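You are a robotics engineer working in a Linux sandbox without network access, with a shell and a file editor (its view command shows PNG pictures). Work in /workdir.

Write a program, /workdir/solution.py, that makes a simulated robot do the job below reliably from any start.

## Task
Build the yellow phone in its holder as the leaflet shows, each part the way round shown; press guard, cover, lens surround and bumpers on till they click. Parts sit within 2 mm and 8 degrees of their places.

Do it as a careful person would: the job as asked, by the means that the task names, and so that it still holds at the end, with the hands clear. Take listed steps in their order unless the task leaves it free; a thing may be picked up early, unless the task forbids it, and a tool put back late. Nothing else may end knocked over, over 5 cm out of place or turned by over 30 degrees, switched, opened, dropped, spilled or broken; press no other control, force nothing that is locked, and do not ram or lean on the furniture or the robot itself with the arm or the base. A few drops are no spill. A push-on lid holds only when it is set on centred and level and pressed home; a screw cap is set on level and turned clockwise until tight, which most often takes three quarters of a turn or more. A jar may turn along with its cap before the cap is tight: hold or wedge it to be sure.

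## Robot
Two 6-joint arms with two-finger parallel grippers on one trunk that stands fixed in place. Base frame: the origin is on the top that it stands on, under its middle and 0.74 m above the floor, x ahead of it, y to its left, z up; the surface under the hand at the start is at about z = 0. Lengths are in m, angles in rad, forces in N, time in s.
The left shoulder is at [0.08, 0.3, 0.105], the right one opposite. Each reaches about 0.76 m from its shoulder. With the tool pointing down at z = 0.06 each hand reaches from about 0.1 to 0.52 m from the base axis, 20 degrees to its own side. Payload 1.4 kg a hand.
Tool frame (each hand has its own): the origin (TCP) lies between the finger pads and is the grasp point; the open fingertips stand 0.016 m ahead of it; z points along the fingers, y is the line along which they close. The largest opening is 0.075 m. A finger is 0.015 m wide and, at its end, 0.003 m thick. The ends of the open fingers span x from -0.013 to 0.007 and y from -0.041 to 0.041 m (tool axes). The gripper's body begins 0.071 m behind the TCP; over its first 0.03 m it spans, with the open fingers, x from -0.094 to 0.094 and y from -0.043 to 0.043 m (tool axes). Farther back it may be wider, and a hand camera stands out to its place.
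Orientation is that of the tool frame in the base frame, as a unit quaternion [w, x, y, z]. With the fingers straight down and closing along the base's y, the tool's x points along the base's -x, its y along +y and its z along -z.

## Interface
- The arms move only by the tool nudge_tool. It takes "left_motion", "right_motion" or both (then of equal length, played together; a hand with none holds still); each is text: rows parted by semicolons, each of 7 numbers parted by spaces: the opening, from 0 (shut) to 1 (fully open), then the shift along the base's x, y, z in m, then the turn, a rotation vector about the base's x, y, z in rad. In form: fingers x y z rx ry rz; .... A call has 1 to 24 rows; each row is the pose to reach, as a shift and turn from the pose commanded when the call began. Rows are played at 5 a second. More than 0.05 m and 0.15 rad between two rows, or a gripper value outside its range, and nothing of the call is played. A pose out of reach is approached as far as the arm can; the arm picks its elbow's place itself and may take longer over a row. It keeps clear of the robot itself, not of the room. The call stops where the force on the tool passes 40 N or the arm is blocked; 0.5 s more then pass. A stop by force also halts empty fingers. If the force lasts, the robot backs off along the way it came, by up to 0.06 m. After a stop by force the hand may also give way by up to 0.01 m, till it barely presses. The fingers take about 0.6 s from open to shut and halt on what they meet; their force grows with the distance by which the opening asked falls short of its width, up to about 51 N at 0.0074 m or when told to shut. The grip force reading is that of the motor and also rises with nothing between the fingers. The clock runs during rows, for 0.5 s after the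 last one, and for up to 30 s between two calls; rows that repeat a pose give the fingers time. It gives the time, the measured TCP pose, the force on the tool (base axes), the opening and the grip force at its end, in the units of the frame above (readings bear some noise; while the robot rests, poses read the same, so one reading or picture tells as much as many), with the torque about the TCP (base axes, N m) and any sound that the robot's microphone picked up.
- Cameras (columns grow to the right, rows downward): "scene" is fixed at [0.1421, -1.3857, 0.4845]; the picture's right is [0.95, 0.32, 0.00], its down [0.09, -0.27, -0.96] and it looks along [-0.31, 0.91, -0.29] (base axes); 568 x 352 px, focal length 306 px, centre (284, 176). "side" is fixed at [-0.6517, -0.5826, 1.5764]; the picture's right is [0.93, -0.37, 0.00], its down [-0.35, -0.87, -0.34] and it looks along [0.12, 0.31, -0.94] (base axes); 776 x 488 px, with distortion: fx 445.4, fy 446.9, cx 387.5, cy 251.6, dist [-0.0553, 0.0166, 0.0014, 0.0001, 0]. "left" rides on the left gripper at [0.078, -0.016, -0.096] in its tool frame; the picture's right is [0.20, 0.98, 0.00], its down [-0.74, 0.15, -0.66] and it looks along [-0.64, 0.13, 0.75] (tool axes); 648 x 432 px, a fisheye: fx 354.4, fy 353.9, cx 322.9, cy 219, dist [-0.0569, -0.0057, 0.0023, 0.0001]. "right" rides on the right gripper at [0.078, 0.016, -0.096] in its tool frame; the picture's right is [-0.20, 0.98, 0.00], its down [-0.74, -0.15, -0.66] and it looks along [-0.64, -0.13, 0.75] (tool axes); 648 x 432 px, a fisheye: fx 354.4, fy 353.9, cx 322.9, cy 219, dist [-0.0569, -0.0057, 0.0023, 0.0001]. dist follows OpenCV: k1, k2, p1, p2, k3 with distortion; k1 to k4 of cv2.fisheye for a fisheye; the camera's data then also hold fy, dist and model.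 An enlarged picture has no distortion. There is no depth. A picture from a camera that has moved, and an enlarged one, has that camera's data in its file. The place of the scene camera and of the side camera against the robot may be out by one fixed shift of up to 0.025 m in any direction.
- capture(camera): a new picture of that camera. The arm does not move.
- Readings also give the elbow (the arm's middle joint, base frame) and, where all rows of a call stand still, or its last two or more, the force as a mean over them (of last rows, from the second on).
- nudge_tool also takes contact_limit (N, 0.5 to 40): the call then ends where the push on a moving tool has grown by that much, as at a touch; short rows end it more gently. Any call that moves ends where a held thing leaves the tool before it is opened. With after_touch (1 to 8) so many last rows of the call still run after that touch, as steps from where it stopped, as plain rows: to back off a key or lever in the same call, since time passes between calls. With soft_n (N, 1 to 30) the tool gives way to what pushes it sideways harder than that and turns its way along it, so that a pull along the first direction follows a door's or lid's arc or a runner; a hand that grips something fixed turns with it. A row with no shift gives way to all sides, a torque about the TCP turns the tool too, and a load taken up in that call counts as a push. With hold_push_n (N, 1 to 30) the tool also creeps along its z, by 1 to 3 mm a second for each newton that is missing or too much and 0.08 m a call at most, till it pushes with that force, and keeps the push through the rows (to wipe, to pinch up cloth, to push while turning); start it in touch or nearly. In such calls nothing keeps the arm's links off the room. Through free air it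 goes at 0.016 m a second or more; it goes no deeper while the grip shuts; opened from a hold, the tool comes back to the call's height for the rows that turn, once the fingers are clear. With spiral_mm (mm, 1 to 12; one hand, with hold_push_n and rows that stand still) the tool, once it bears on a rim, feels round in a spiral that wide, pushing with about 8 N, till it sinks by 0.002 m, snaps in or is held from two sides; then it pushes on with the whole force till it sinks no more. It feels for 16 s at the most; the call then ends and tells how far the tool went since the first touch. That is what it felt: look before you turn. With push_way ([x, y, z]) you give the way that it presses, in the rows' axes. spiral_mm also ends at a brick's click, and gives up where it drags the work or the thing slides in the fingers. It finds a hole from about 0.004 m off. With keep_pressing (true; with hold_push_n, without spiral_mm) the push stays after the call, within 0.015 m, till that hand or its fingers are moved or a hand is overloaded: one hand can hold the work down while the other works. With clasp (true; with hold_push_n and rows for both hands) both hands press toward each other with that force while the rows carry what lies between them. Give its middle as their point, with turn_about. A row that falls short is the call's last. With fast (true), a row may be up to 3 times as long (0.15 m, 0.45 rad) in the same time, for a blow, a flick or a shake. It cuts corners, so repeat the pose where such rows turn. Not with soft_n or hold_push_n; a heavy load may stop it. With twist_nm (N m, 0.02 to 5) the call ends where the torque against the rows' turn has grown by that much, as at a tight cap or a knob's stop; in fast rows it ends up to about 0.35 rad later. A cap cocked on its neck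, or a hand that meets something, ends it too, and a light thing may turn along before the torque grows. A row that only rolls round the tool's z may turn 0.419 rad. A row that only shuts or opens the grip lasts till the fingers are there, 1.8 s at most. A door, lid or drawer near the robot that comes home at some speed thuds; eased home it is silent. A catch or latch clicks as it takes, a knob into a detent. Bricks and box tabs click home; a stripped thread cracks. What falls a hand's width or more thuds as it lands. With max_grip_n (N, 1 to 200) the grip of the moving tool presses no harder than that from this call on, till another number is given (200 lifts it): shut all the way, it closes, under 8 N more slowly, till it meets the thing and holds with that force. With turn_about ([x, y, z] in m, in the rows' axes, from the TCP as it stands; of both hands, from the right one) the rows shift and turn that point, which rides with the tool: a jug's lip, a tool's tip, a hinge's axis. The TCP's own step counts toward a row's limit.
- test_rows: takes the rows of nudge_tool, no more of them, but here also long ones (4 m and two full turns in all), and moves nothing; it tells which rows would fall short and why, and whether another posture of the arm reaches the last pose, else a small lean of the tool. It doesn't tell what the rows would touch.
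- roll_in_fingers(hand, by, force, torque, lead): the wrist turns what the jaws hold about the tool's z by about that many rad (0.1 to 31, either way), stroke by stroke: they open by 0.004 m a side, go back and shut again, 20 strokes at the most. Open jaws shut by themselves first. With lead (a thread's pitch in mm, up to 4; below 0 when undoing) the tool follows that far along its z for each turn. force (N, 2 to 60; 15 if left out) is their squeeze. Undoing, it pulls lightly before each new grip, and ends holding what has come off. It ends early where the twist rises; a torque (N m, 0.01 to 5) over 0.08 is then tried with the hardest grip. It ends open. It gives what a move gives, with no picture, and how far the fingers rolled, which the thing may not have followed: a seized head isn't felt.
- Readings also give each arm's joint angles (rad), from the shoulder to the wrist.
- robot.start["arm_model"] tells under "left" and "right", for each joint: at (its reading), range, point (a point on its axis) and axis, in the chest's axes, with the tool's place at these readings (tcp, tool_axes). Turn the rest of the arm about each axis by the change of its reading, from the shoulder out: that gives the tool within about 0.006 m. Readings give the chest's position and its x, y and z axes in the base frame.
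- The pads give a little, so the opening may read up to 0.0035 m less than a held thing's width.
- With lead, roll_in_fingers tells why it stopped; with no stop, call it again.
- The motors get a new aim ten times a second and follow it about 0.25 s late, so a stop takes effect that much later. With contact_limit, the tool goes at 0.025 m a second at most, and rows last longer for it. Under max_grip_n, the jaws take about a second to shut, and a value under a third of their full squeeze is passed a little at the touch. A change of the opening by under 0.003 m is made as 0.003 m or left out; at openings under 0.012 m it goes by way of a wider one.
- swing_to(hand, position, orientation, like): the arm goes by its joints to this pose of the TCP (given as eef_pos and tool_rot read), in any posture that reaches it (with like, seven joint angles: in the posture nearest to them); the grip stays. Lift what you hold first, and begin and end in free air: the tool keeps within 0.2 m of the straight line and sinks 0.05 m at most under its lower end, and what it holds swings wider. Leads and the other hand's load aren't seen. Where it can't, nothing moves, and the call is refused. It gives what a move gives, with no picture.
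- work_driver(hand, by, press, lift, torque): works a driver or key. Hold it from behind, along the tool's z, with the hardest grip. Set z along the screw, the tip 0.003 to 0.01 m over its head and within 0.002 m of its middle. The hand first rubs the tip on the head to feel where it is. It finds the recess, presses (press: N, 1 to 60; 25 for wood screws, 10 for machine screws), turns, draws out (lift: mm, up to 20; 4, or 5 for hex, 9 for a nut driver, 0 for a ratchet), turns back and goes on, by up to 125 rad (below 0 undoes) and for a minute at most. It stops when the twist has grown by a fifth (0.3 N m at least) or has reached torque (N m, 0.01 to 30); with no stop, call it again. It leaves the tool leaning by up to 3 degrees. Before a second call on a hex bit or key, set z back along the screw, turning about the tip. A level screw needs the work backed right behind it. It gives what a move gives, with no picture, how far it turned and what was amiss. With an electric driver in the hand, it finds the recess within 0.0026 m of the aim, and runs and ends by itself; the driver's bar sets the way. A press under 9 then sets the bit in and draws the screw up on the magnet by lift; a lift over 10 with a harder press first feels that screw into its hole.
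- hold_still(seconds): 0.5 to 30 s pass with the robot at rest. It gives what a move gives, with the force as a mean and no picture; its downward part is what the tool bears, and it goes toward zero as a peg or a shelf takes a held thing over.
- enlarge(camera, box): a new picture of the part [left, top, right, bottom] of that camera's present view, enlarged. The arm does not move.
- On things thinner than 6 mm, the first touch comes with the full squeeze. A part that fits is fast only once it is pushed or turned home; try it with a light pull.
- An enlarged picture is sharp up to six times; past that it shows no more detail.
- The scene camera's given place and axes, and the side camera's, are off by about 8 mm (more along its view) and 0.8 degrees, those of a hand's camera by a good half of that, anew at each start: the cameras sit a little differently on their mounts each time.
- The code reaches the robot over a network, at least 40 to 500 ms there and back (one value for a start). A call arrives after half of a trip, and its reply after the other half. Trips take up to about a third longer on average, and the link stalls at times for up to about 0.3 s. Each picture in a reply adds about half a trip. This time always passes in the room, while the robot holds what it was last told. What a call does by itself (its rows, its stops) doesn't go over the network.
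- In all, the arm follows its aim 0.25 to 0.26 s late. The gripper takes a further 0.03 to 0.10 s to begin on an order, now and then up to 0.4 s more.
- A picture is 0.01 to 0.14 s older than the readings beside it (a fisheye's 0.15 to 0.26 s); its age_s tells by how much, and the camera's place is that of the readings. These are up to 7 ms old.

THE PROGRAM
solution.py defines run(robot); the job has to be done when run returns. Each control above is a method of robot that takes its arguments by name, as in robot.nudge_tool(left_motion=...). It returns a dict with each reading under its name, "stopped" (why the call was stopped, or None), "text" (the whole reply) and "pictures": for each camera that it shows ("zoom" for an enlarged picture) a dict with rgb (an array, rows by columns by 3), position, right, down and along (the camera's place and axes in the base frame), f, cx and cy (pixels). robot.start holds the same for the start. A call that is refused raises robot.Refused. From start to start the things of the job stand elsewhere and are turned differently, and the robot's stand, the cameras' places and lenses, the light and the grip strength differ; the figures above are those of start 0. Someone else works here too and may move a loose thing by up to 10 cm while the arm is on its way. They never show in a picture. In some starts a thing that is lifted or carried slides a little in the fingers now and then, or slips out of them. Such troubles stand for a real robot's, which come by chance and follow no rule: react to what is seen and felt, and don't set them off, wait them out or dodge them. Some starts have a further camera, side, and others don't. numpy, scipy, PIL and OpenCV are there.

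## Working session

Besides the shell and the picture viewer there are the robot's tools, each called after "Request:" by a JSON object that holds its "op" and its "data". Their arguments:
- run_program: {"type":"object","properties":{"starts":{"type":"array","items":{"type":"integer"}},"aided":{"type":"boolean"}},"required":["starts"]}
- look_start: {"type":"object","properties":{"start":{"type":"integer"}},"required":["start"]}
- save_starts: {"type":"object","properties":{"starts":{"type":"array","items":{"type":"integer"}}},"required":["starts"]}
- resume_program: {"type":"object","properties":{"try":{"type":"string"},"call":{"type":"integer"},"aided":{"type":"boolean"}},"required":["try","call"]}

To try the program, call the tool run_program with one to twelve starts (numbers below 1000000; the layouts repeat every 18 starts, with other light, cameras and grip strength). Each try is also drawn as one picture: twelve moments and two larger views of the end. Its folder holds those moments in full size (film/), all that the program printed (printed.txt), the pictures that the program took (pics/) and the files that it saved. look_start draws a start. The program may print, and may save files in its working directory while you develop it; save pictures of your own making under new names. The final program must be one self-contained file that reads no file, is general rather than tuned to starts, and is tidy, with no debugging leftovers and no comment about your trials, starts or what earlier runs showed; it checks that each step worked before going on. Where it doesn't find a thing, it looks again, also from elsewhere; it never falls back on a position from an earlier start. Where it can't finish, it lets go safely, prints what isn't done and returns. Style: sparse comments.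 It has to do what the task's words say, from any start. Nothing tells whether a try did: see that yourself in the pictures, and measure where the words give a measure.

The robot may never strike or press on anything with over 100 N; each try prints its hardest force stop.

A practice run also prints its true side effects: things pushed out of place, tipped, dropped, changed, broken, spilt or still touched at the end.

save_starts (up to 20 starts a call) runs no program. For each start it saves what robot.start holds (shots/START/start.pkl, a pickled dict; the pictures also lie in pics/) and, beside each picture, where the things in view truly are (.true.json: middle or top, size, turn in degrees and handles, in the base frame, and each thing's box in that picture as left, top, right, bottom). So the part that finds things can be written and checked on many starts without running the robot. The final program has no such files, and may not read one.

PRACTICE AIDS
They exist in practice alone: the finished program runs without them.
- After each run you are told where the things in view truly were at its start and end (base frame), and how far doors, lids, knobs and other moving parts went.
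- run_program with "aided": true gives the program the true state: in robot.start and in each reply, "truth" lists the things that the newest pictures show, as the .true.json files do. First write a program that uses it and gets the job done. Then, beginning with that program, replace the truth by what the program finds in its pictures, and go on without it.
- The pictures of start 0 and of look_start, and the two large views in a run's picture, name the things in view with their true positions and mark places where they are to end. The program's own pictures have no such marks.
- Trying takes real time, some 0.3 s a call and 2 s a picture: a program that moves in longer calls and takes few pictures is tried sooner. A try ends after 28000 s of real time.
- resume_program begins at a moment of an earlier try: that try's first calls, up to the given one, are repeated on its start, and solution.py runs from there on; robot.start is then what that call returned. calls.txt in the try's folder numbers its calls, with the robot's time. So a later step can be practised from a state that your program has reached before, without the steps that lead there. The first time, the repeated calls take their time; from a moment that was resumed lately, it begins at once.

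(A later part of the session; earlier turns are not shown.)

```bash
cd /workdir; cat src/j_plan.py; cat src/g_parts.py
```

```text
TILTS = np.array([0, 8, -8, 16, -16, 24, -24, 30, -32, 34, -39, -45]) * DEG
EASY = 9.0


class Move:
    """A way to take a part to a goal. The hold is the part's pose in the tool's axes."""

    def __init__(self, arm, part, hold, width, opening, goal, cost):
        self.arm, self.part, self.hold, self.goal, self.cost = arm, part, hold, goal, cost
        self.width, self.opening, self.final = width, opening, False

    @property
    def outline(self):
        return apply(self.hold, self.part.kind.hull)

    def drop(self, relief):
        """How far over the goal the part must be let go for the fingers to have room."""
        return max(relief.lift(self.goal @ inv(self.hold), hand_points(self.width, self.width + 2.5, 0.3)), 0)

    def clear(self, relief):
        """The height over the goal at which neither part nor hand would touch, were they somewhat off."""
        points = np.vstack([apply(self.hold, self.part.kind.shape.edges[:, :3]), hand_points(self.width, self.width, 0)])
        return relief.lift(shifted(self.goal @ inv(self.hold), 3 * np.array([X, Y, -X, -Y])), points).max()


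def closing_ways(part):
    """The lines along which the fingers can close on a part, with its width along each."""
    R, size = part.T[:3, :3], part.kind.size
    if part.kind.symmetry:
        return [(s * R[:, i], size[i]) for i in (0, 1) for s in (1, -1) if abs(R[2, i]) < 0.65 and size[i] < 66]
    if abs(R[2, 2]) > 0.97:
        return [(R @ turn(Z * a) @ X, size[0]) for a in np.arange(0, 360, 15) * DEG]
    return [(s * unit(np.cross(Z, R[:, 2])), size[0]) for s in (1, -1)]


def pad_area(part, tools):
    """The area in which a pad meets the part, and its middle's distance from the part's."""
    pad = np.stack(np.meshgrid(np.linspace(-5, 5, 11), 0, -np.arange(0.1, 9, 0.2)), -1).reshape(-1, 3)
    half = np.r_[part.kind.body.half, part.kind.body.z[1] / 2]
    holds = inv(part.T @ pose(half[2] * Z)) @ tools
    points = pad @ np.swapaxes(holds[:, :3, :3], 1, 2) + holds[:, None, :3, 3]
    on = (abs(points) < half).all(-1)
    if not part.kind.symmetry:
        on &= norm(points[..., :2]) < 1.5
    # The very end of a pad holds poorly.
    on = on * np.clip(-pad[:, 2] - 0.5, 0.1, 1)
    count = on.sum(1)
    return count * (0.2 if part.kind.symmetry else 0.5), norm(
        (points * on[..., None]).sum(1) / np.maximum(count, 1)[:, None] * (1, 1, 0.3))


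def grasp_families(part, relief):
    """For each closing line and tilt, the tool poses that hold the part and touch nothing else."""
    kind = part.kind
    body = apply(part.T, kind.body.hull())
    middle, height = body.mean(0), kind.body.z[1]
    for way, width in closing_ways(part):
        down = unit(way[2] * way - Z)
        side = np.cross(way, down)
        top, span = ((middle - body) @ down).max(), ((body - middle) @ side).max()
        openings = np.minimum(width + np.array([10, 6, 3.5, 3]), OPEN)
        rooms = [hand_points(width, opening, margin) for opening, margin in zip(openings, (1.5, 1, 0.3, 0))]
        for tilt in TILTS:
            depths = [d - 5.6 * abs(np.sin(tilt)) for d in (0.75, 1.4, 1.9, 2.4, 3.0, 3.8, 4.6, 5.6, 6.8, 8, 10)
                      if d < 2 * top + 1.5 + 3 * abs(tilt)]
            offsets = (0, 15, -15, 30, -30) if span > 50 else np.array([0, 2, -2, 4, -4, 6.5, -6.5]) + 4 * tilt
            spots = np.array([middle + side * u + down * (d - top) for u in offsets for d in depths])
            tools = pose(spots, turn(way * tilt) @ np.c_[side, way, down])
            area, lever = pad_area(part, tools)
            # As a last resort the fingers may bear on what is beside the part.
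            limits = [-min(0.6, height / 5)] * 3 + [min(1, height / 3)]
            free = np.array([relief.lift(tools, room) < limit for room, limit in zip(rooms, limits)])
            choice = free.argmax(0)
            cost = 25 / (area + 1) + 1.2 * lever / (span + 3) + 4 * tilt ** 2 + np.array([0, 0.5, 2, 7])[choice]
            good = free.any(0) & (area > (7 if height > 2 else 1))
            if good.any():
                yield tools[good], width, openings[choice[good]], cost[good]


def reach_cost(arm, tools, opening):
    margin = np.minimum(arm.ease(tools, opening), arm.ease(shifted(tools, 30 * Z), opening) + 0.02)
    return np.where(margin > 0.02, np.interp(margin, (0.02, 0.05, 0.25), (4, 1, 0)), np.inf)


def transfers(arms, part, goals, extra, relief, slack, tilt=47.2 * DEG):
    """The best move to each goal that can be reached, cheapest first. Drops over slack count against it."""
    families = list(grasp_families(part, relief))
    if not families or not len(goals):
        return []
    carries = goals @ inv(part.T)
    firsts = np.array([family[0][0] for family in families])
    lasts = carries @ firsts[:, None]
    reach = np.full((len(arms),) + lasts.shape[:2], np.inf)
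    opening = max(family[2].max() for family in families)
    for cost, arm in zip(reach, arms):
        first = reach_cost(arm, firsts, opening)
        rows, columns = np.nonzero(np.isfinite(first)[:, None] & (lasts[..., 2, 2] < -np.cos(tilt)))
        if len(rows):
            cost[rows, columns] = first[rows] + reach_cost(arm, lasts[rows, columns], opening)
    bounds = reach.min(0) + np.array([family[3].min() for family in families])[:, None] + extra
    moves = {}
    for i, k in zip(*np.unravel_index(np.argsort(bounds, None)[:400], bounds.shape)):
        if bounds[i, k] < (moves[k].cost if k in moves else np.inf):
            tools, width, openings, costs = families[i]
            drop = np.maximum(relief.lift(carries[k] @ tools, hand_points(width, width + 2.5, 0.3)), 0)
            total = bounds[i, k] - costs.min() + costs + 0.1 * drop + 0.8 * np.maximum(drop - slack, 0)
            j = total.argmin()
            if drop[j] < slack + 7 and (k not in moves or total[j] < moves[k].cost):
                moves[k] = Move(arms[reach[:, i, k].argmin()], part, inv(tools[j]) @ part.T, width, openings[j],
                                goals[k], total[j])
    return sorted(moves.values(), key=lambda move: move.cost)


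def free_spots(arms, kind, relief):
    """Roomy points of the mat: one handy for each arm and one for both."""
    points = np.stack(np.mgrid[-170:190:2, -270:270:2, :1], -1)[:, :, 0] + MAT_TOP * Z
    room = 2 * cv2.distanceTransform((relief.at(points) == MAT_TOP).astype(np.uint8), cv2.DIST_L2, 5)
    room -= min(kind.radius, 45)
    awkward = [abs(norm(points - arm.shoulder) - 330) + 0.3 * norm(points) for arm in arms]
    costs = [cost + 4 * np.maximum(30 - room, 0) + 1000 * (room < 8) for cost in awkward + [np.max(awkward, 0)]]
    return np.unique([points.reshape(-1, 3)[cost.argmin()] for cost in costs], axis=0)


def resting_poses(part, up, spots, leans):
    """Poses on the mat in which the part's own direction `up` is on top, or nearly so."""
    now = part.T[2, :3]
    for lean in leans:
        top = turn(unit(np.cross(up, now)) * min(lean, np.arccos(np.clip(up @ now, -1, 1)))) @ up
        R = Rotation.align_vectors([Z], [top])[0].as_matrix()
        R = turn(Z * np.arange(0, 360, 30)[:, None] * DEG) @ R
        for spot in spots:
            centres = spot - (part.kind.hull - part.kind.middle).dot(top).min() * Z
            for T in pose(centres - R @ part.kind.middle, R):
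                yield T, lean


def sides_of(part):
    """The directions of the part that can be on top when it rests, from upright to upside down."""
    now = part.T[2, :3]
    across = [X, -X, Y, -Y] if part.kind.symmetry or abs(now[2]) > 0.97 else [unit(now * (1, 1, 0))]
    return [[Z], across if part.kind.chunky else [], [-Z]]


def levelled(part, ground):
    """The part as it comes to rest on level ground of that height."""
    R = part.T[:3, :3]
    up = max(sum(sides_of(part), []), key=lambda up: up @ R[2])
    R = Rotation.align_vectors([Z], [R @ up])[0].as_matrix() @ R
    rest = Part(part.kind, pose(part.middle - R @ part.kind.middle, R))
    rest.T[2, 3] += ground - rest.bottom
    return rest


class Planner:
    """Chooses the next move for a part: to its place, or first onto the mat to turn it or take it anew."""

    def __init__(self, arms, bench, part, place):
        self.arms, self.place, self.relief = arms, place, bench.relief(part)
        self.spots = free_spots(arms, part.kind, self.relief)

    def staging(self, part, ups, leans):
        options = [option for up in ups if up @ part.T[2, :3] > -0.3
                   for option in resting_poses(part, up, self.spots, leans)]
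        goals = np.array([T for T, _ in options]).reshape(-1, 4, 4)
        yaws = np.arctan2(goals[:, 1, 0], goals[:, 0, 0]) * (part.kind.symmetry or 0)
        tall = goals[:, 2, :3].dot(part.kind.size * (1, 1, 0)) ** 2 / part.kind.radius ** 2
        extra = np.array([4 * lean for _, lean in options]) + tall - (goals[:, 2, 2] > 0.9) * (np.cos(yaws) - 1) / 2
        clear = np.all([self.relief.lift(shifted(goals, 4 * way), part.kind.shape.faces[:, :3]) < 0.5
                        for way in (X, Y, -X, -Y)], 0)
        return transfers(self.arms, part, goals[clear], extra[clear], self.relief, 0)

    def topples(self, part):
        """Moves that turn a flat part from its back to past its edge, so that it falls the right way up."""
        ups = turn(np.array([X, Y, -X, -Y]) * 75 * DEG) @ Z
        goals = np.array([T for up in ups for T, _ in resting_poses(part, up, self.spots, (0,))])
        return transfers(self.arms, part, goals, 0, self.relief, 45, 75 * DEG)

    def progress(self, part):
        """The moves that bring a part to its place or nearer to upright."""
        rank = np.digitize(-part.T[2, 2], (-0.7, 0.7))
        if rank == 2 and not part.kind.chunky:
            return self.topples(part)
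        if tilt_of(part.T) > 6 * DEG:
            for ups in sides_of(part)[:rank + (not part.flat)]:
                moves = [move for move in self.staging(part, ups, (0, 6 * DEG, 13 * DEG)) if move.cost < 2 * EASY]
                if moves:
                    return moves
            return []
        moves = transfers(self.arms, part, part.kind.alike(self.place), 0, self.relief, part.kind.mouth - 1)
        for move in moves:
            move.final = True
        return moves

    def plan(self, part):
        moves = self.progress(part)
        if moves and moves[0].final and moves[0].cost < EASY:
            return moves[0]
        options = [move for move in moves if not move.final][:8]
        if not options:
            sides = sum(sides_of(part), [])
            options = self.staging(part, [max(sides, key=lambda up: up @ part.T[2, :3])], (0,))[:12]
        limit = moves[0].cost - 2 if moves and moves[0].final else 1.5 * EASY
        for move in options:
            if any(onward.cost < limit for onward in self.progress(levelled(Part(part.kind, move.goal), MAT_TOP))):
                return move
        return next(iter(moves + options), None)

    def shoves(self, arm, part):
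        """Ways to push a part that cannot be taken to where it can, best first: the tool's two poses and the opening."""
        found = []
        yaw = np.arctan2(part.T[1, 0], part.T[0, 0])
        for way in turn(Z * (yaw + np.arange(0, 360, 22.5)[:, None] * DEG)) @ X:
            lifts = self.relief.lift(shifted(part.T, np.arange(0, 54, 3)[:, None] * way), part.kind.shape.faces[:, :3])
            length = 3 * np.r_[lifts > max(lifts[0], 0) + 0.7, True].argmax() - 9
            options = []
            for tools, opening in strokes(part, way, length, self.relief) if length > 10 else []:
                q, margins = arm.joints_for(tools)
                room = arm.chain.room(q, opening).min()
                if margins.min() > 0.05 and room > -10:
                    options.append((8 * (1 + tools[0, 2, 2]) - min(room, 20) / 3, tools, opening))
            if options:
                moved = Part(part.kind, shifted(part.T, length * way))
                ground = self.relief.at(apply(moved.T, part.kind.shape.faces[:, :3]))
                onward = self.plan(levelled(moved, ground.max()))
                extra = (onward.cost if onward else 25) + abs(ground - MAT_TOP).mean() + np.ptp(ground) - length / 8
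                found += [(cost + extra, *rest) for cost, *rest in options]
        return [option[1:] for option in sorted(found, key=lambda option: option[0])]


def strokes(part, way, length, relief):
    """First and last poses in which the hind one of the open fingers pushes a part along the ground."""
    hull, side = apply(part.T, part.kind.body.hull()), np.cross(way, Z)
    rear, span = (hull @ way).min(), np.ptp(hull @ way) + 8
    top = hull[hull @ way < rear + 3, 2].max()
    for opening, sign, tilt in product((OPEN, span) if span <= OPEN else (), (1, -1), TILTS):
        R = turn(way * sign * tilt) @ np.c_[-sign * side, sign * way, -Z]
        spot = way * (rear - 3 + opening / 2) + side * (part.middle @ side)
        tools = pose(spot + np.arange(-2, length + 2, 2)[:, None] * way - R[:, 0] * np.sign(-R[2, 0].round(2)) * 2, R)
        level = relief.lift(tools, hand_points(opening - 2, opening, 1)).max()
        if level - 6.6 * abs(R[2, 0]) < top - 0.9:
            yield shifted(tools[[1, -1]], (level - 1) * Z), opening


def pressing_pose(arm, part, relief, beside):
    """The cost, tool pose and opening with which the fingertips bear on the part's top and on nothing beside it."""
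    # The surround is a ring: a fingertip goes aslant across each of its long sides.
    opening = 21.0 * (part.kind is SURROUND)
    way = part.middle - arm.shoulder
    leans = np.arange(-4, 5)[:, None] * 8 * DEG
    if opening:
        R = (turn(Z * np.array([48, 132, 228, 312])[:, None] * DEG) @ DOWN @ turn(leans * Y)[:, None]).reshape(-1, 3, 3)
    else:
        rolls = turn(Z * np.arange(0, 360, 15)[:, None] * DEG) @ DOWN
        R = (turn(leans * unit(np.cross(Z, way)))[:, None] @ rolls).reshape(-1, 3, 3)
    R = R[np.isfinite(reach_cost(arm, pose(part.middle, R), opening))]
    if not len(R):
        return np.inf, None, opening
    shifts = np.stack(np.mgrid[-2:3, -2:3, :1], -1).reshape(-1, 3) * 1.2 * (not opening)
    # A leaning fingertip touches with its lowest corner, which is to come down near the middle.
    low = R[:, :, 0] * np.clip(-R[:, 2, :1] * 30, -5, 5)
    tools = pose(part.middle + shifts[:, None] - low, R).reshape(-1, 4, 4)
    tools = shifted(tools, relief.lift(tools, hand_points(opening - 0.6, opening, 0))[:, None] * Z)
    room = np.array([beside.lift(tools, hand_points(opening - 0.6, opening, margin)) < -0.3 for margin in (0.3, 1, 2, 3)])
    cost = (reach_cost(arm, tools, opening) + 6 * (1 + tools[:, 2, 2]) ** 0.5 + 0.4 * np.repeat(norm(shifts), len(R))
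            + np.where(arm.parked, 1.3, 0.4 * norm(gap(tools, arm.tool)[:, 3:])) - room.sum(0) - 5 * room[0])
    return cost.min(), tools[cost.argmin()], opening




DARK, SLATE, SILVER, TABLE, PALE, WHITE, RED, ORANGE, AMBER, GOLD, GREEN, NAVY = range(1, 13)
COVER_TOP = LEDGE + 3
STUDS = [(23.6 * i, 60 * j) for j in (1, -1) for i in (1, -1)]


class Kind:
    """A kind of part. Its own axes are those it has in the phone, from the middle of its underside.

    The mouth is the height over its place at which it meets what takes it. One that clicks is
    pressed with up to so many newtons.
    """

    def __init__(self, name, places, symmetry, blocks, mouth=PARTITION - FLOOR, push=0, walls=None):
        self.name, self.symmetry, self.mouth, self.push, self.clicks = name, symmetry, mouth, push, push > 0
        self.places = [pose(p) for p in places]
        self.body = blocks[0]
        self.size = np.r_[2 * self.body.half, max(b.z[1] for b in blocks)]
        self.radius = norm(self.body.half)
        self.middle = Z * self.size[2] / 2
        self.chunky = self.size[2] > 0.3 * self.size[:2].min()
        self.step = np.clip(self.radius / 16, 0.6, 1.5)
        self.shape = Shape(blocks, self.step, np.clip(self.radius / 7, 1.1, 2.6), walls)
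        self.sparse = Shape(blocks, 9, self.radius / 4.5, walls).faces
        self.colours = sorted({b.colour for b in blocks if b.colour})
        self.hull = np.vstack([b.hull() for b in blocks])

    def alike(self, T):
        """The poses in which the part looks as it does at T."""
        n = self.symmetry or 12
        return T @ pose(R=turn(Z * np.arange(n)[:, None] * 2 * np.pi / n))

    def twins(self, T):
        """Other poses in which the part has much the same outline as at T."""
        axes = (X, Y, Z) if self.symmetry == 1 else (X,)
        pivots = [self.middle] + [self.body.z[1] / 2 * Z] * (not self.chunky)
        return [T @ pose(pivot, turn(np.pi * axis)) @ pose(-pivot) for pivot in pivots for axis in axes]


def disc(diameter, z, colour, **more):
    return Block((diameter, diameter), z, colour, corner=diameter / 2, **more)


LOGIC = Kind('logic board', [(0, 34.43, FLOOR)], 1, [
    Block((54.6, 25), (0, 1.2), GREEN, corner=1),
    Block((22, 23), (1.2, 3), SILVER, at=(15.2, 0)), Block((6, 22.8), (1.2, 3), DARK, at=(-22, 0)),
    Block((12.6, 12.6), (1.2, 3), DARK, at=(-4.8, 5)), Block((8, 8), (1.2, 3), DARK, at=(-8, -7.5))])
BLUE = Kind('blue camera', [(-8.75, 56.95, FLOOR)], 4, [
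    Block((12, 12), (0, 6.05), NAVY, bevel=0.3), disc(8.4, (6.05, 7.8), DARK, bevel=0.2)])
LARGE = Kind('large camera', [(7.27, 56.95, FLOOR)], 4, [
    Block((15, 15), (0, 5.8), SILVER, bevel=0.3), disc(11.1, (5.8, 7.5), DARK, bevel=0.2)])
EARPIECE = Kind('earpiece', [(-22.21, 56.95, FLOOR)], 2, [
    Block((10, 15), (0, 5.55), RED, bevel=0.3), Block((5.1, 10.1), (5.55, 5.55), DARK, corner=2.55)])
SELFIE = Kind('selfie camera', [(22.27, 56.95, FLOOR)], 4, [
    Block((10, 10), (0, 5.65), AMBER, bevel=0.3), Block((7.5, 7.5), (5.65, 6.1), GOLD)])
PORT = Kind('port board', [(0, -53.59, FLOOR)], 1, [
    Block((16, 21), (0, 1.05), GREEN, corner=1), Block((12, 4), (1.05, 3), DARK, at=(0, 6.5)),
    Block((8.7, 7.2), (1.05, 4.05), SILVER, at=(0, -6.2), corner=1.2, bevel=0.8)])
SPEAKER = Kind('loudspeaker', [(18.88, -53.59, FLOOR)], 2, [
    Block((16.4, 21), (0, 7.1), DARK, bevel=0.4), Block((10.1, 14.1), (7.1, 7.1), PALE, corner=2)])
MOTOR = Kind('vibration motor', [(-19.01, -53.59, FLOOR)], 2, [
    Block((9, 16), (0, 5.35), SILVER, bevel=0.4), Block((8.8, 5.1), (5.35, 5.35), WHITE)])
GUARD = Kind('guard', [(0, 34.43, PARTITION)], 2, [Block((55, 28.1), (0, 3.5), WHITE, corner=1.6)] + [
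    Block((2.35, 16), (3.5, 3.5), None, at=(x, 0), corner=1.17) for x in (-15, -5, 5, 15)], 1.5, 26)
BATTERY = Kind('battery', [(0, -10.55, FLOOR)], 1, [
    Block((54.6, 60), (0, 7.6), DARK, bevel=0.3), Block((54, 6.7), (7.6, 7.6), ORANGE, at=(0, 26.35))])
COVER = Kind('cover', [(0, 0, LEDGE)], 1, [
    Block((59.4, 133.9), (0, 3), SLATE, corner=5.3), Block((28, 13), (3, 5), DARK, at=(0, 56.95), corner=3)] + [
    disc(4.9, (3, 5), SILVER, at=at, bevel=0.4) for at in STUDS] + [
    Block((38, 2), (3, 3), None, at=(0, y)) for y in (-40, -32)], RIM - LEDGE, 32)
SURROUND = Kind('lens surround', [(0, 56.95, COVER_TOP)], 2, [
    Block((33.9, 18.8), (0, 3.45), SILVER, corner=5.3),
    Block((28.9, 13.8), (0, 3.45), None, corner=3.3, hollow=True)], 2, 28, [
    box(-13, 13, 6.9, 9.4, 0, 3.45), box(-13, 13, -9.4, -6.9, 0, 3.45),
    box(14.45, 16.95, -5.5, 5.5, 0, 3.45), box(-16.95, -14.45, -5.5, 5.5, 0, 3.45)])
BUMPER = Kind('bumper', [(*at, COVER_TOP) for at in STUDS], 0, [
    disc(10.45, (0, 4.95), ORANGE), disc(8.2, (4.95, 6), ORANGE, bevel=0.3)], 2, 20)
# In the leaflet's order.
KINDS = [LOGIC, BLUE, LARGE, EARPIECE, SELFIE, PORT, SPEAKER, MOTOR, GUARD, BATTERY, COVER, SURROUND, BUMPER]
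```

```bash
cd /workdir; cat src/e_arm.py; diff -r /tmp/src_0555 src | head -200
```

```text
TIP = pose(16.85 * Z)
OPEN, CRUISE = 75.0, 42.0


def reading_pose(reply, side):
    w, x, y, z = reply[side + '_tool_rot']
    return pose(np.array(reply[side + '_eef_pos']) * 1000, Rotation.from_quat([x, y, z, w]).as_matrix()) @ TIP


def body_distance(points):
    """The distance to the arms' feet and shoulders and to the post between them, in the base frame."""
    low, high = np.array([[(62, 228, 0), (94, 275, 0), (0, 0, 0), (-7, 0, 0)],
                          [(62, 372, 44), (94, 325, 150), (0, 0, 42), (-7, 0, 400)]])
    points = np.where(Y, abs(points), points)[..., None, :]
    return (norm(points - np.clip(points, low, high)) - (39, 20, 50, 18)).min(-1)


class Chain:
    """The joints of one arm, as read. Works on stacks of postures too."""

    def __init__(self, start, side):
        m = {k: np.array(v) for k, v in start['arm_model'][side].items()}
        self.used = norm(m['axis']) > 0.5
        self.zero, self.limits = m['at'][self.used], m['range'][self.used]
        chest = np.array(start['chest position']) * 1000
        self.points, self.axes = m['point'][self.used] * 1000 + chest, unit(m['axis'][self.used])
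        self.tool = pose(m['tcp'] * 1000 + chest, Rotation.from_matrix(m['tool_axes'].T).as_matrix()) @ TIP

    def forward(self, q):
        """The tool's pose and its Jacobian."""
        T = pose(np.zeros(q.shape[:-1] + (3,)))
        axes, points = [], []
        for i, (axis, point) in enumerate(zip(self.axes, self.points)):
            axes.append(T[..., :3, :3] @ axis)
            points.append(T[..., :3, :3] @ point + T[..., :3, 3])
            R = turn(axis * (q[..., i:i + 1] - self.zero[i]))
            T = T @ pose(point - R @ point, R)
        T = T @ self.tool
        columns = [np.concatenate([np.cross(a, T[..., :3, 3] - p), a], -1) for a, p in zip(axes, points)]
        return T, np.stack(columns, -1)

    def inverse(self, T, q=None):
        """Joint angles for T, and whether they reach it."""
        if q is None:
            q = np.zeros(T.shape[:-2] + (6,)) + self.zero
            wrist = (T @ (inv(self.tool) @ np.r_[self.points[5], 1]))[..., :3] - self.points[0]
            bearing = np.arctan2(wrist[..., 1], wrist[..., 0])
            roll = np.arctan2(-T[..., 0, 1], T[..., 1, 1]) - bearing
            q[..., 0] = bearing * self.axes[0, 2]
            q[..., 5] = ((roll + np.pi) % (2 * np.pi) - np.pi) * np.sign(self.axes[5, 2])
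        for _ in range(16):
            now, J = self.forward(q)
            scale = np.array([1, 1, 1, 200, 200, 200])
            miss, J = gap(T, now) * scale, J * scale[:, None]
            if abs(miss).max() < 0.005:
                break
            Jt = np.swapaxes(J, -1, -2)
            step = np.linalg.solve(Jt @ J + 4 * np.eye(6), Jt @ miss[..., None])[..., 0]
            q = q + step * np.minimum(1, 0.4 / (abs(step).max(-1, keepdims=True) + 1e-9))
        return q, abs(miss).max(-1) < 0.1

    def margin(self, q):
        """The angle left to a joint's limit or to the stretched elbow."""
        return np.minimum(np.minimum(q - self.limits[:, 0], self.limits[:, 1] - q).min(-1), (q[..., 2] - 0.5) / 2)

    def room(self, q, opening):
        """Roughly, the room left between the hand and the robot's own body."""
        T, y = self.forward(q)[0], opening / 2
        balls = np.array([(-4, y, -20, 13), (0, y + 11, -68, 15), (96, 30, -100, 0), (-57, y - 7, -82, 38), (-5, 20, -98, 25)])
        balls = np.vstack([balls, balls * (1, -1, 1, 1)])
        return (body_distance(balls[:, :3] @ np.swapaxes(T[..., :3, :3], -1, -2) + T[..., None, :3, 3]) - balls[:, 3]).min(-1)


class Arm:
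    """One arm with its camera. Poses are true ones, in the work axes."""

    # Joint offsets, sag of the three pitch joints, the camera's turn on its mount, the base's shift.
    DOUBT = np.r_[8 * DEG, [3 * DEG] * 5, [4 * DEG / 1000] * 3, [0.4 * DEG] * 3, 40, 40, 2]

    def __init__(self, robot, side, relief):
        self.robot, self.side, self.relief = robot, side, relief
        self.out = 1 if side == 'left' else -1
        self.chain = Chain(robot.start, side)
        self.lens = {k: v for k, v in robot.start['pictures'][side].items() if k != 'rgb'}
        self.lens_pose = inv(reading_pose(robot.start, side)) @ self.picture_pose(self.lens)
        self.base = pose()
        self.errors = np.zeros(len(self.DOUBT))
        self.sightings, self.barred = [], []
        self.balance = [np.array([0.455, 1, 1.43])]
        self.local = np.zeros(6)
        self.grip, self.load = OPEN, None
        self.parked = self.clicked = self.height_known = False
        self.note(robot.start)
        self.aim = self.read

    @staticmethod
    def picture_pose(p):
        return pose(p['position'] * 1000, Rotation.from_matrix(np.c_[p['right'], p['down'], p['along']]).as_matrix())

    def note(self, reply):
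        self.reply = reply
        joints = np.array(reply[self.side + '_joint angles'])[self.chain.used]
        self.read = reading_pose(reply, self.side)
        # The joints give the orientation more finely than the rounded quaternion.
        self.read[:3, :3] = self.chain.forward(joints)[0][:3, :3]
        self.q = self.chain.inverse(self.read, joints)[0]
        self.opening = reply[self.side + '_opening'] * 1000
        self.force = np.array(reply[self.side + '_ft_force'])
        self.clicked |= any('heard' in line and ('snap' in line or 'click' in line) for line in reply['text'].split('\n'))

    def bend(self, q, errors):
        bend = np.zeros(q.shape) + errors[:6]
        bend[..., 1:4] += errors[6:9] * self.chain.forward(q)[1][..., 2, 1:4]
        return bend

    def true_pose(self, q, errors):
        return self.base @ pose(errors[12:]) @ self.chain.forward(q + self.bend(q, errors))[0]

    def mount(self, errors):
        return pose(R=turn(errors[9:12])) @ self.lens_pose

    @property
    def tool(self):
        return shifted(self.true_pose(self.q, self.errors), self.local[:3], self.local[3:])

    @property
    def camera(self):
        return self.tool @ self.mount(self.errors)

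    @property
    def shoulder(self):
        return apply(self.base, (self.chain.points[0] + self.errors[12:]) * (1, 1, 0))

    def joints_for(self, T):
        """The readings at which the tool truly is at T, and their margin to the limits."""
        T = inv(self.base @ pose(self.errors[12:])) @ shifted(T, -self.local[:3], -self.local[3:])
        true, reached = self.chain.inverse(T)
        q = true - self.bend(true - self.bend(true, self.errors), self.errors)
        return q, np.where(reached, self.chain.margin(q), -9)

    def ease(self, T, opening):
        """The margin at poses, to the robot's body too; there is none near a pose that the robot would not take."""
        q, margin = self.joints_for(T)
        margin = np.minimum(margin, (self.chain.room(q, opening) + 6) / 400)
        for bar in self.barred:
            margin[(norm(T[:, :2, 3] - bar[:2, 3]) < 25) & ((T * bar)[:, :3, :3].sum((1, 2)) > 2.85)] = -9
        return margin

    def unhidden(self, T, point):
        """From which of these poses the robot's own body does not hide a point."""
        rays = point + ((T @ self.lens_pose)[:, :3, 3] - point) * np.linspace(0, 1, 12)[:, None, None]
        room = body_distance(apply(inv(self.base), rays) - self.errors[12:])
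        return room.min(0) > np.minimum(room[0] - 5, 3)

    def bar(self, T):
        self.barred.append(T)
        raise Trouble(f'the {self.side} hand did not get to {T[:3, 3].round()}')

    def calibrate(self):
        """Fits the arm's errors to the camera poses that were seen."""
        q, seen, weights = (np.array(column) for column in zip(*self.sightings))

        def misses(errors):
            tools = self.true_pose(q, errors)
            miss = weights @ gap(seen @ inv(self.mount(errors)), tools)[..., None]
            return np.r_[miss.ravel(), errors / self.DOUBT]

        self.errors = least_squares(misses, self.errors, x_scale=self.DOUBT, loss='soft_l1', f_scale=2.5).x

    def rows(self, path, grip):
        steps = gap(np.array(path) @ inv(TIP), self.aim @ inv(TIP)) / [1000, 1000, 1000, 1, 1, 1]
        return {self.side + '_motion': ';'.join(' '.join(f'{v:.5f}' for v in (grip / OPEN, *step)) for step in steps)}

    def allows(self, poses, grip):
        """Asks the robot whether the hand can go through these poses."""
        q, margins = self.joints_for(poses)
        return margins.min() > 0 and 'short' not in self.robot.test_rows(**self.rows(self.chain.forward(q)[0], grip))['text']

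    def play(self, path, grip=None, **options):
        """Plays read poses as rows, and keeps track of what is commanded."""
        self.grip = self.grip if grip is None else grip
        self.note(self.robot.nudge_tool(**self.rows(path, self.grip), **options))
        whole = not (self.reply['stopped'] or 'out of reach' in self.reply['text'])
        self.aim, self.parked = path[-1] if whole else self.read, False
        if self.load and self.opening < max(self.load.width / 3, self.load.width - 7):
            self.load.part.T, part, self.load = self.tool @ self.load.hold, self.load.part, None
            raise Slipped(part)
        return whole

    def reading_for(self, T):
        q, margin = self.joints_for(T)
        if margin < -0.1:
            raise Trouble(f'the {self.side} hand cannot reach {T[..., :3, 3].round()}')
        return self.chain.forward(q)[0]

    def line(self, T, grip=None, pace=30.0, rest=0, **options):
        """A short straight move."""
        step = gap(self.reading_for(T), self.aim)
        n = int(np.clip(np.ceil(max(norm(step[:3]) / pace, norm(step[3:]) / 0.12)), 1, 24 - rest))
        path = [shifted(self.aim, *(step * k / n).reshape(2, 3)) for k in range(1, n + 1)]
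        return self.play(path + path[-1:] * rest, grip, **options)

    def travel(self, T, grip=None, rest=1):
        """A move by the joints that sinks no lower than its ends and goes round what is in the way."""
        self.local = np.zeros(6)
        outline = np.vstack([hand_points(0, self.opening, 2)] + ([self.load.outline] if self.load else []))
        goal, share = self.reading_for(T), np.linspace(0, 1, 200)

        def bulge(need):
            return np.clip((need - 200 * abs(share - share[:, None])).max(1), 0, 400 * np.minimum(share, 1 - share))[:, None]

        for attempt in range(4):
            q0, q1 = self.chain.inverse(self.aim, self.q)[0], self.chain.inverse(goal)[0]
            q = q0 + (q1 - q0) * share[:, None]
            true = self.true_pose(q, self.errors)
            rise = (true[0, 2, 3] + (true[-1, 2, 3] - true[0, 2, 3]) * share - true[:, 2, 3])[:, None] * Z
            aside = bulge(20 + 10 * attempt - self.chain.room(q, max(self.opening, grip or 0))) * X
            climb = bulge(self.relief.lift(shifted(true, rise + aside), outline, COVER_TOP + 5) + 4) * Z
            path = shifted(self.chain.forward(q)[0], rise + aside + climb)
            steps = gap(path[1:] @ inv(TIP), path[:-1] @ inv(TIP))
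            length = np.r_[0, np.cumsum(np.maximum(norm(steps[:, :3]) / (30 if self.load else 42), norm(steps[:, 3:]) / 0.12))]
            n = max(int(np.ceil(length[-1])), 1)
            rows = list(path[np.searchsorted(length, length[-1] * np.arange(1, n) / n)]) + [goal] * (1 + rest)
            whole = self.play(rows[:24], grip) and len(rows) <= 24
            if whole or attempt and norm(gap(goal, self.read) * (1, 1, 1, 99, 99, 99)) < 12:
                return
        self.bar(T)

    def rise(self, height, grip=None, pace=12.0):
        """Draws the hand up, keeping the fingers in their own planes."""
        way = Z - self.tool[:3, 1] * self.tool[2, 1]
        poses = shifted(self.tool, np.linspace(1, 0.1, 10)[:, None] * height * way / way[2])
        self.line(poses[np.argmax(self.joints_for(poses)[1] > -0.02)], grip, pace)

    def circle(self, T, radii, rise=0.7):
        """Goes round T at the given radii."""
        step = gap(self.reading_for(T), self.aim)
        if norm(step[:3]) > 20 or norm(step[3:]) > 0.08:
            self.line(T, pace=8)
        angles = np.arange(len(radii)) * np.pi / 2
        ways = np.c_[np.cos(angles), np.sin(angles), rise * np.cos(angles + 1)] * np.array(radii)[:, None]
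        return self.play(list(shifted(self.reading_for(T), ways)))

    def settle(self, T, within=0.45, rise=0.7, radius=4.0):
        """Comes to rest at T; dying circles free the joints from their friction.

        A lasting miss is taken for sag and made up for, unless that does not help, as when the hand is caught.
        """
        sag = np.zeros((2, 3))
        for k in range(4):
            self.circle(T, np.linspace(radius, 0, 16), rise)
            miss = gap(self.aim, self.read).reshape(2, 3)
            if norm(miss[0]) < within:
                return True
            if miss[0, 2] < -2.8 or k and norm(miss[0]) > 1.6 and norm(sag[0]) > 1:
                self.aim = shifted(self.aim, *sag)
                return False
            step = miss / (1 + 2.25 / (miss[0] @ miss[0]))
            self.aim, sag = shifted(self.aim, *-step), sag + step
        return True

    def fingers(self, grip, **options):
        return self.play([self.aim] * 2, grip, **options)

    def look(self, point=None, radius=40.0):
        """A picture of the whole view, or an enlarged one of so many mm round a point."""
        if point is None:
            return View(self.robot.capture(camera=self.side)['pictures'][self.side], self.camera)
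        whole = View(self.lens, self.camera)
        size = np.array(self.robot.start['pictures'][self.side]['rgb'].shape[1::-1])
        half = np.clip(radius * whole.f[0] / norm(point - whole.eye), 54, 200)
        middle = np.clip(whole.project(np.asarray(point, float)), half, size - half)
        area = [int(v) for v in (*(middle - half), *(middle + half))]
        return View(self.robot.enlarge(camera=self.side, box=area)['pictures']['zoom'], self.camera)

    def hand_solids(self, tool=None, margin=0.5):
        return placed(finger_solids(self.opening, margin), self.tool if tool is None else tool)

    def hand_hulls(self, tool):
        return [apply(tool, points) for points in finger_hulls(self.opening, 0.3)]

    def find_fingers(self):
        """Sets the camera's place on the hand from a picture of the open fingers."""
        view = self.look(self.tool[:3, 3], 64)
        view.T = self.lens_pose
        points, tangents, outward = finger_edges(OPEN)

        def contrast(inner, _, outer):
            return (outer - inner).mean(-1) * (inner.max(-1) < 150)

        def edges(T):
            return apply(T, points), tangents @ T[:3, :3].T, outward @ T[:3, :3].T, np.ones(len(points)), contrast

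        shifts = np.mgrid[-15:16:1.5, -15:16:1.5, -27:28:3].reshape(3, -1).T @ view.T[:3, :3].T
        image = view.smooth(0.5 * view.pixels_per_mm(0 * Z))
        inner, outer = (sample(image, view.project(points + side * outward + shifts[:, None])) for side in (-1.2, 1.2))
        scores = np.clip(contrast(inner, None, outer), -20, 25).mean(1)
        doubt = doubt_in(view.T, (5, 5, 9), [0.45] * 3)
        starts = pose(shifts[np.argsort(-scores)[:6]])
        best = max((Fit(view, edges, T, doubt, (3, 2, 1, 0.6, 0.4), pose()) for T in starts), key=lambda fit: fit.support)
        trace('fingers %.2f' % best.support, best.T[:3, 3] @ view.T[:3, :3])  #DBG
        if best.support > 0.7:
            self.lens_pose = inv(best.T) @ self.lens_pose
        return best.support > 0.7

    def fit_rig(self, view, doubt, reaches, trust=(1, 0.2, 0), covered=False, others=()):
        """The tool's pose that puts the rim, the mat's edge and its grid where the view shows them."""
        tool, hand = view.T @ inv(self.mount(self.errors)), finger_solids(self.opening, 0.7)

        def edges(A):
            T = A @ inv(tool)
            eye = apply(inv(T), view.eye)
            sets = rim_edges(eye, covered), mat_edges(eye), GRID
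            rows = np.vstack([np.c_[s, np.full(len(s), k)] for k, s in enumerate(sets) if trust[k]])
            points = apply(T, rows[:, :3])
            rows = rows[view.inside(view.project(points)) & (unit(points - view.eye) @ view.T[:3, 2] > 0.65)]
            rows = rows[~hidden(rows[:, :3], eye, placed(hand, inv(T) @ tool) + list(others))]
            normals, kind = rows[:, 3:6] @ T[:3, :3].T, rows[:, 6].astype(int)
            return (apply(T, rows[:, :3]), np.cross(T[:3, 2], normals), normals, np.array(trust)[kind],
                    rig_contrast(kind))

        fit = Fit(view, edges, tool, doubt, reaches, grain=0.2 if trust[2] else 0)
        fit.T = tool @ inv(fit.T) @ tool
        return fit

    def note_sighting(self, fit):
        """Adds a pose that was seen to the calibration."""
        play = np.diag([0.6, 0.6, 0.4, 0.12 * DEG, 0.12 * DEG, 0.12 * DEG]) ** 2
        seen = inv(fit.information + np.diag([1e-4] * 3 + [1] * 3))
        self.sightings.append((self.q, fit.T @ self.mount(self.errors), np.linalg.cholesky(inv(play + seen)).T))
        self.calibrate()
diff -r /tmp/src_0555/e_arm.py src/e_arm.py
226c226,227
<             if self.play(rows[:24], grip) and len(rows) <= 24 or attempt and norm(gap(goal, self.read) * (1, 1, 1, 99, 99, 99)) < 12:
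---
>             whole = self.play(rows[:24], grip) and len(rows) <= 24
>             if whole or attempt and norm(gap(goal, self.read) * (1, 1, 1, 99, 99, 99)) < 12:
300,301c301,302
<         best = max((Fit(view, edges, pose(shift), doubt, (3, 2, 1, 0.6, 0.4), pose()) for shift in shifts[np.argsort(-scores)[:6]]),
<                    key=lambda fit: fit.support)
---
>         starts = pose(shifts[np.argsort(-scores)[:6]])
>         best = max((Fit(view, edges, T, doubt, (3, 2, 1, 0.6, 0.4), pose()) for T in starts), key=lambda fit: fit.support)
diff -r /tmp/src_0555/h_bench.py src/h_bench.py
105a106,108
>     def loose(self, kind):
>         return [part for part in self.parts if part.kind is kind and not part.seated]
> 
diff -r /tmp/src_0555/i_sight.py src/i_sight.py
353c353
<     usual = part.T[2, 2] > 0.5 or len(sights) > 1
---
>     usual = part.T[2, 2] > 0.5 or part.kind is SURROUND or len(sights) > 1
361a362,363
>     if part.kind is SURROUND:
>         return min(part.T, over, key=tilt_of)
diff -r /tmp/src_0555/j_plan.py src/j_plan.py
73c73,74
<             free = np.array([relief.lift(tools, room) < limit for room, limit in zip(rooms, [-min(0.6, height / 5)] * 3 + [min(1, height / 3)])])
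---
>             limits = [-min(0.6, height / 5)] * 3 + [min(1, height / 3)]
>             free = np.array([relief.lift(tools, room) < limit for room, limit in zip(rooms, limits)])
86c87
< def transfers(arms, part, goals, extra, relief, slack):
---
> def transfers(arms, part, goals, extra, relief, slack, tilt=47.2 * DEG):
98c99
<         rows, columns = np.nonzero(np.isfinite(first)[:, None] & (lasts[..., 2, 2] < -0.68))
---
>         rows, columns = np.nonzero(np.isfinite(first)[:, None] & (lasts[..., 2, 2] < -np.cos(tilt)))
172a174,179
>     def topples(self, part):
>         """Moves that turn a flat part from its back to past its edge, so that it falls the right way up."""
>         ups = turn(np.array([X, Y, -X, -Y]) * 75 * DEG) @ Z
>         goals = np.array([T for up in ups for T, _ in resting_poses(part, up, self.spots, (0,))])
>         return transfers(self.arms, part, goals, 0, self.relief, 45, 75 * DEG)
> 
175a183,184
>         if rank == 2 and not part.kind.chunky:
>             return self.topples(part)
diff -r /tmp/src_0555/k_work.py src/k_work.py
12c12
<         self.refuted, self.refusal, self.deadline = [], robot.Refused, np.inf
---
>         self.refuted, self.refusal, self.deadline, self.overturned = [], robot.Refused, np.inf, False
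167,168c167
<                 self.bench.parts.remove(min((known for known in self.bench.parts if known.kind is best.kind and not known.seated),
<                                             key=lambda known: known.worth))
---
>                 self.bench.parts.remove(min(self.bench.loose(best.kind), key=lambda known: known.worth))
334c333
<         """Sets the held part down on the mat."""
---
>         """Sets the held part down on the mat; a flat one that is held on edge is left to fall over."""
335a335,339
>         if not move.part.kind.chunky and abs(move.goal[2, 2]) < 0.5:
>             self.go(arm, shifted(move.goal @ inv(move.hold), (move.drop(relief) + 7) * Z))
>             self.let_go(arm)
>             move.part.T, self.overturned = levelled(Part(move.part.kind, move.goal), MAT_TOP).T, False
>             return
429a434,437
>             # The surround looks the same either way up, but upside down it sinks home without a click.
>             if rub and kind is SURROUND and off[2] < 0.6:
>                 self.overturned = True
>                 break
472c480
<         self.deadline = self.clock + PATIENCE
---
>         self.deadline, self.overturned = self.clock + PATIENCE, False
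478,479c486
<                 loose = [part for part in self.bench.parts if part.kind is kind and not part.seated]
<                 part = min(loose, key=lambda part: norm(part.middle - place[:3, 3]), default=None)
---
>                 part = min(self.bench.loose(kind), key=lambda part: norm(part.middle - place[:3, 3]), default=None)
481a489,490
>                 if self.overturned:
>                     part.T = kind.twins(part.T)[0]
```

```bash
cd /workdir; grep -n -i "stop" runs/042_start8/calls.txt | cut -c1-300 | head; head -c 600 runs/042_start8/calls.txt; echo; grep -n -i "short\|reach\|block" runs/042_start4/calls.txt | cut -c1-300 | head -8; cat dev/common.py | head -80
```

```text
1 2.0 s nudge_tool
2 4.3 s nudge_tool
3 4.7 s enlarge
4 5.6 s capture
5 8.5 s nudge_tool
6 8.8 s capture
7 12.5 s nudge_tool
8 12.9 s capture
9 16.4 s nudge_tool
10 16.7 s capture
11 20.4 s nudge_tool
12 20.7 s capture
13 26.2 s nudge_tool
14 29.4 s nudge_tool
15 29.8 s enlarge
16 30.7 s capture
17 34.0 s nudge_tool
18 34.3 s capture
19 38.1 s nudge_tool
20 38.5 s capture
21 42.0 s nudge_tool
22 42.4 s capture
23 46.0 s nudge_tool
24 46.4 s capture
25 49.7 s nudge_tool
26 50.9 s nudge_tool
27 51.3 s enlarge
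28 53.1 s nudge_tool
29 54.3 s nudge_tool
30 54.7 s enlarge
31 56.6 s nudge_tool
32 57.


import pickle, time, traceback
np.set_printoptions(precision=2, suppress=True, linewidth=220)
TRACE = open('trace.txt', 'w'); LOGF = open('log.pkl', 'wb'); COUNT = [0, 0]; T0 = time.time()
def trace(*a):
    print(*a, file=TRACE, flush=True)
def describe(p):
    if p is None: return 'none'
    return '%s %s t%.0f y%.0f w%.0f sh%.2f su%.2f' % (p.kind.name, p.middle.round(1), tilt_of(p.T) / DEG, np.arctan2(p.T[1, 0], p.T[0, 0]) / DEG, p.worth, p.share, p.support)
def log(tag, arm, view, parts=(), **kw):
    jpg = cv2.imencode('.png', view.rgb, [cv2.IMWRITE_PNG_COMPRESSION, 1])[1]
    bench = JOB[0].bench
    pickle.dump(dict(tag=tag, side=arm.side, png=jpg, cam=(dict(f=view.f[0], fy=view.f[1], cx=view.centre[0] + .5, cy=view.centre[1] + .5, dist=view.dist), view.T),
                     tool=view.T @ inv(arm.mount(arm.errors)), opening=arm.opening, parts=[(p.kind.name, p.T) for p in parts if p], balance=np.median(arm.balance, 0),
                     bench=[(p.kind.name, p.T, p.seated) for p in bench.parts], stands=bench.stands, leaflet=bench.leaflet, robot=bench.robot, truth=TRUTH[0], **kw), LOGF); LOGF.flush()
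    trace('  [pic %d %s]' % (COUNT[0], tag)); COUNT[0] += 1
_play = Arm.play
def _traced_play(self, path, grip=None, **options):
    whole = 'slip'
    try:
        whole = _play(self, path, grip, **options)
        return whole
    finally:
        off = gap(path[-1], self.read)
        extra = [l for l in self.reply['text'].split('\n') if l and not l.startswith(('left_', 'right_', 'chest', 'clock', 'left joints', 'right joints', 'stops so far'))]
        trace('.%.0f' % self.reply['clock'], self.side[0], len(path), options or '', self.tool[:3, 3].round(1), 'off', off[:3].round(1), (off[3:] / DEG).round(1), 'F', self.force, 'op %.1f' % self.opening,
              '' if whole is True else 'BROKEN', extra or '')
Arm.play = _traced_play
JOB = []; TRUTH = [None]
_init = Job.__init__
def _job_init(self, robot):
    _init(self, robot); JOB.append(self)
Job.__init__ = _job_init
_run = run
def run(robot):
    try:
        _run(robot)
    except Exception:
        trace(traceback.format_exc()); raise
    finally:
        import resource; trace('END real %.0f s, cpu %.0f s, %d MB' % (time.time() - T0, time.process_time(), resource.getrusage(0).ru_maxrss / 1024))
```

```bash
cd /workdir; sed -n 335,385p src/i_sight.py; cat dev/ed.py; cat dev/e42.py
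```

```text
def agreed(sights, parts):
    """The fits that all the sights together bear out best, each as the last sight shows it."""
    for part in parts:
        doubt = doubt_in(pose(), (1.5, 1.5, 0.2), (0.2, 0.2, 4)) if part.flat else doubt_in(pose(), (1.5, 1.5, 0.7), [4] * 3)
        fits = [part]
        for sight in sights:
            fits.append(sight.judge(part.kind, fits[-1].T, doubt, part.kind.step * np.array([3, 2, 1.2, 0.7, 0.4])))
            if not part.flat:
                doubt = fits[-1].covariance + doubt_in(pose(), (0.7, 0.7, 0.5), [1] * 3)
        fits[-1].worth = np.mean([fit.worth for fit in fits[1:]])
        fits[-1].support = np.mean([fit.support for fit in fits[1:]])
        fits[-1].share = max(fit.share for fit in fits[1:])
        yield fits[-1]


def plain(part, sights):
    """Whether the sights leave no doubt how the part lies."""
    usual = part.T[2, 2] > 0.5 or part.kind is SURROUND or len(sights) > 1
    return part.flat and part.sure and part.support > (0.65 if usual else 0.8) and (
        part.kind is not BUMPER or any(abs(sight.facing(part)) > 0.35 for sight in sights)) and (
        part.kind is not MOTOR or any(sight.band_shows(part) for sight in sights))


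def true_way_up(part, sights):
    """The part's pose, turned over if its markings say so; the outline of some parts does not tell."""
    over = part.kind.twins(part.T)[0]
    if part.kind is SURROUND:
        return min(part.T, over, key=tilt_of)
    if part.kind is BUMPER:
        sight = max(sights, key=lambda sight: abs(sight.facing(part)))
        if sight.closed_end_shows(part) != (sight.facing(part) > 0):
            return sights[-1].laid(BUMPER, over).T
    if part.kind is MOTOR and abs(over[2, 2]) > 0.9 and any(sight.band_shows(part) for sight in sights) == (over[2, 2] > 0):
        return over
    return part.T


def by_worth(parts):
    """The parts, best first; one that lies in an unusual way has to be clearly better."""
    def odds(part):
        if part.kind.radius > 25 and part.T[2, 2] < 0:
            return 0.5
        return 0.85 if not part.flat else 1 if part.T[2, 2] > 0.9 else 0.93
    return sorted(parts, key=lambda part: -min(part.worth * odds(part), part.worth))


def find_leaflet(views):
    """The pose of the leaflet's foot, where the paper begins behind the mat, or None."""
    steps, count = 0, 0
    for view in views:
def sub(path, old, new, count=1):
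    path='/workdir/src/'+path if '/' not in path else path
    s=open(path).read()
    assert old in s, (path, old[:70])
    open(path,'w').write(s.replace(old,new,count))
def between(path, a, b, new):
    path='/workdir/src/'+path if '/' not in path else path
    s=open(path).read(); i=s.index(a); j=s.index(b,i) if b else len(s)
    open(path,'w').write(s[:i]+new+s[j:])


class Spy:
    def __init__(s, r): s._r, s.start, s.Refused = r, r.start, r.Refused
    def __getattr__(s, n):
        def call(**k):
            r = getattr(s._r, n)(**k)
            if r.get('truth'): TRUTH[0] = r['truth']
            return r
        return call
WORD = {PORT: 'port', SURROUND: 'surround', LOGIC: 'logic', GUARD: 'guard', BATTERY: 'battery'}
def true_tilt(kind):
    return next((t.get('tilt') for t in TRUTH[0] if WORD[kind] in t['name']), None)
def flip(job, kind, least):
    done = 0
    for _ in range(least + 4):
        try:
            job.free_hands()
            part = next(iter(job.bench.loose(kind)), None)
            near = part.middle if part else 0 * X
            part = part and job.inspect(part) or job.search(kind, near)
            tilt = true_tilt(kind)
            trace('FLIP', kind.name, 'seen %.0f true' % (tilt_of(part.T) / DEG), tilt, part.middle)
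            if done >= least and (tilt or 0) > 120: return
            planner = Planner(job.arms, job.bench, part, kind.places[0])
            ups = turn(np.array([X, Y, -X, -Y]) * 75 * DEG) @ Z * -np.sign(part.T[2, 2])
            goals = np.array([T for up in ups for T, _ in resting_poses(part, up, planner.spots, (0,))])
            move = transfers(job.arms, part, goals, 0, planner.relief, 45, 75 * DEG)[0]
            trace('FLIP  move', move.arm.side, 'c%.1f' % move.cost, 'tilts %.0f %.0f' % (180 - tilt_of(part.T @ inv(move.hold)) / DEG, 180 - tilt_of(move.goal @ inv(move.hold)) / DEG), 'w', move.width, 'drop %.0f' % move.drop(planner.relief), move.goal[:3, 3])
            job.pick(move); job.stage(move); done += 1
        except Slipped as e:
            trace('FLIP slipped'); f = e.args[0]; f.T = shifted(f.T, job.bench.relief().lift(f.T, kind.hull) * Z); job.bench.parts.append(f)
        except (Trouble, IndexError) as e:
            trace('FLIP trouble', e)
def _run(robot):
    job = Job(Spy(robot)); job.survey()
    for kind, n in ((LOGIC, 1), (PORT, 3), (GUARD, 1), (BATTERY, 1), (COVER, 0), (SURROUND, 3)):
        try:
            job.deadline = job.clock + 900
            if n: flip(job, kind, n)
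            job.install(kind, kind.places[0])
        except Lost as e:
            trace('LOST', e); print('LOST', e)
    job.free_hands(); [park(a) for a in job.arms]
```

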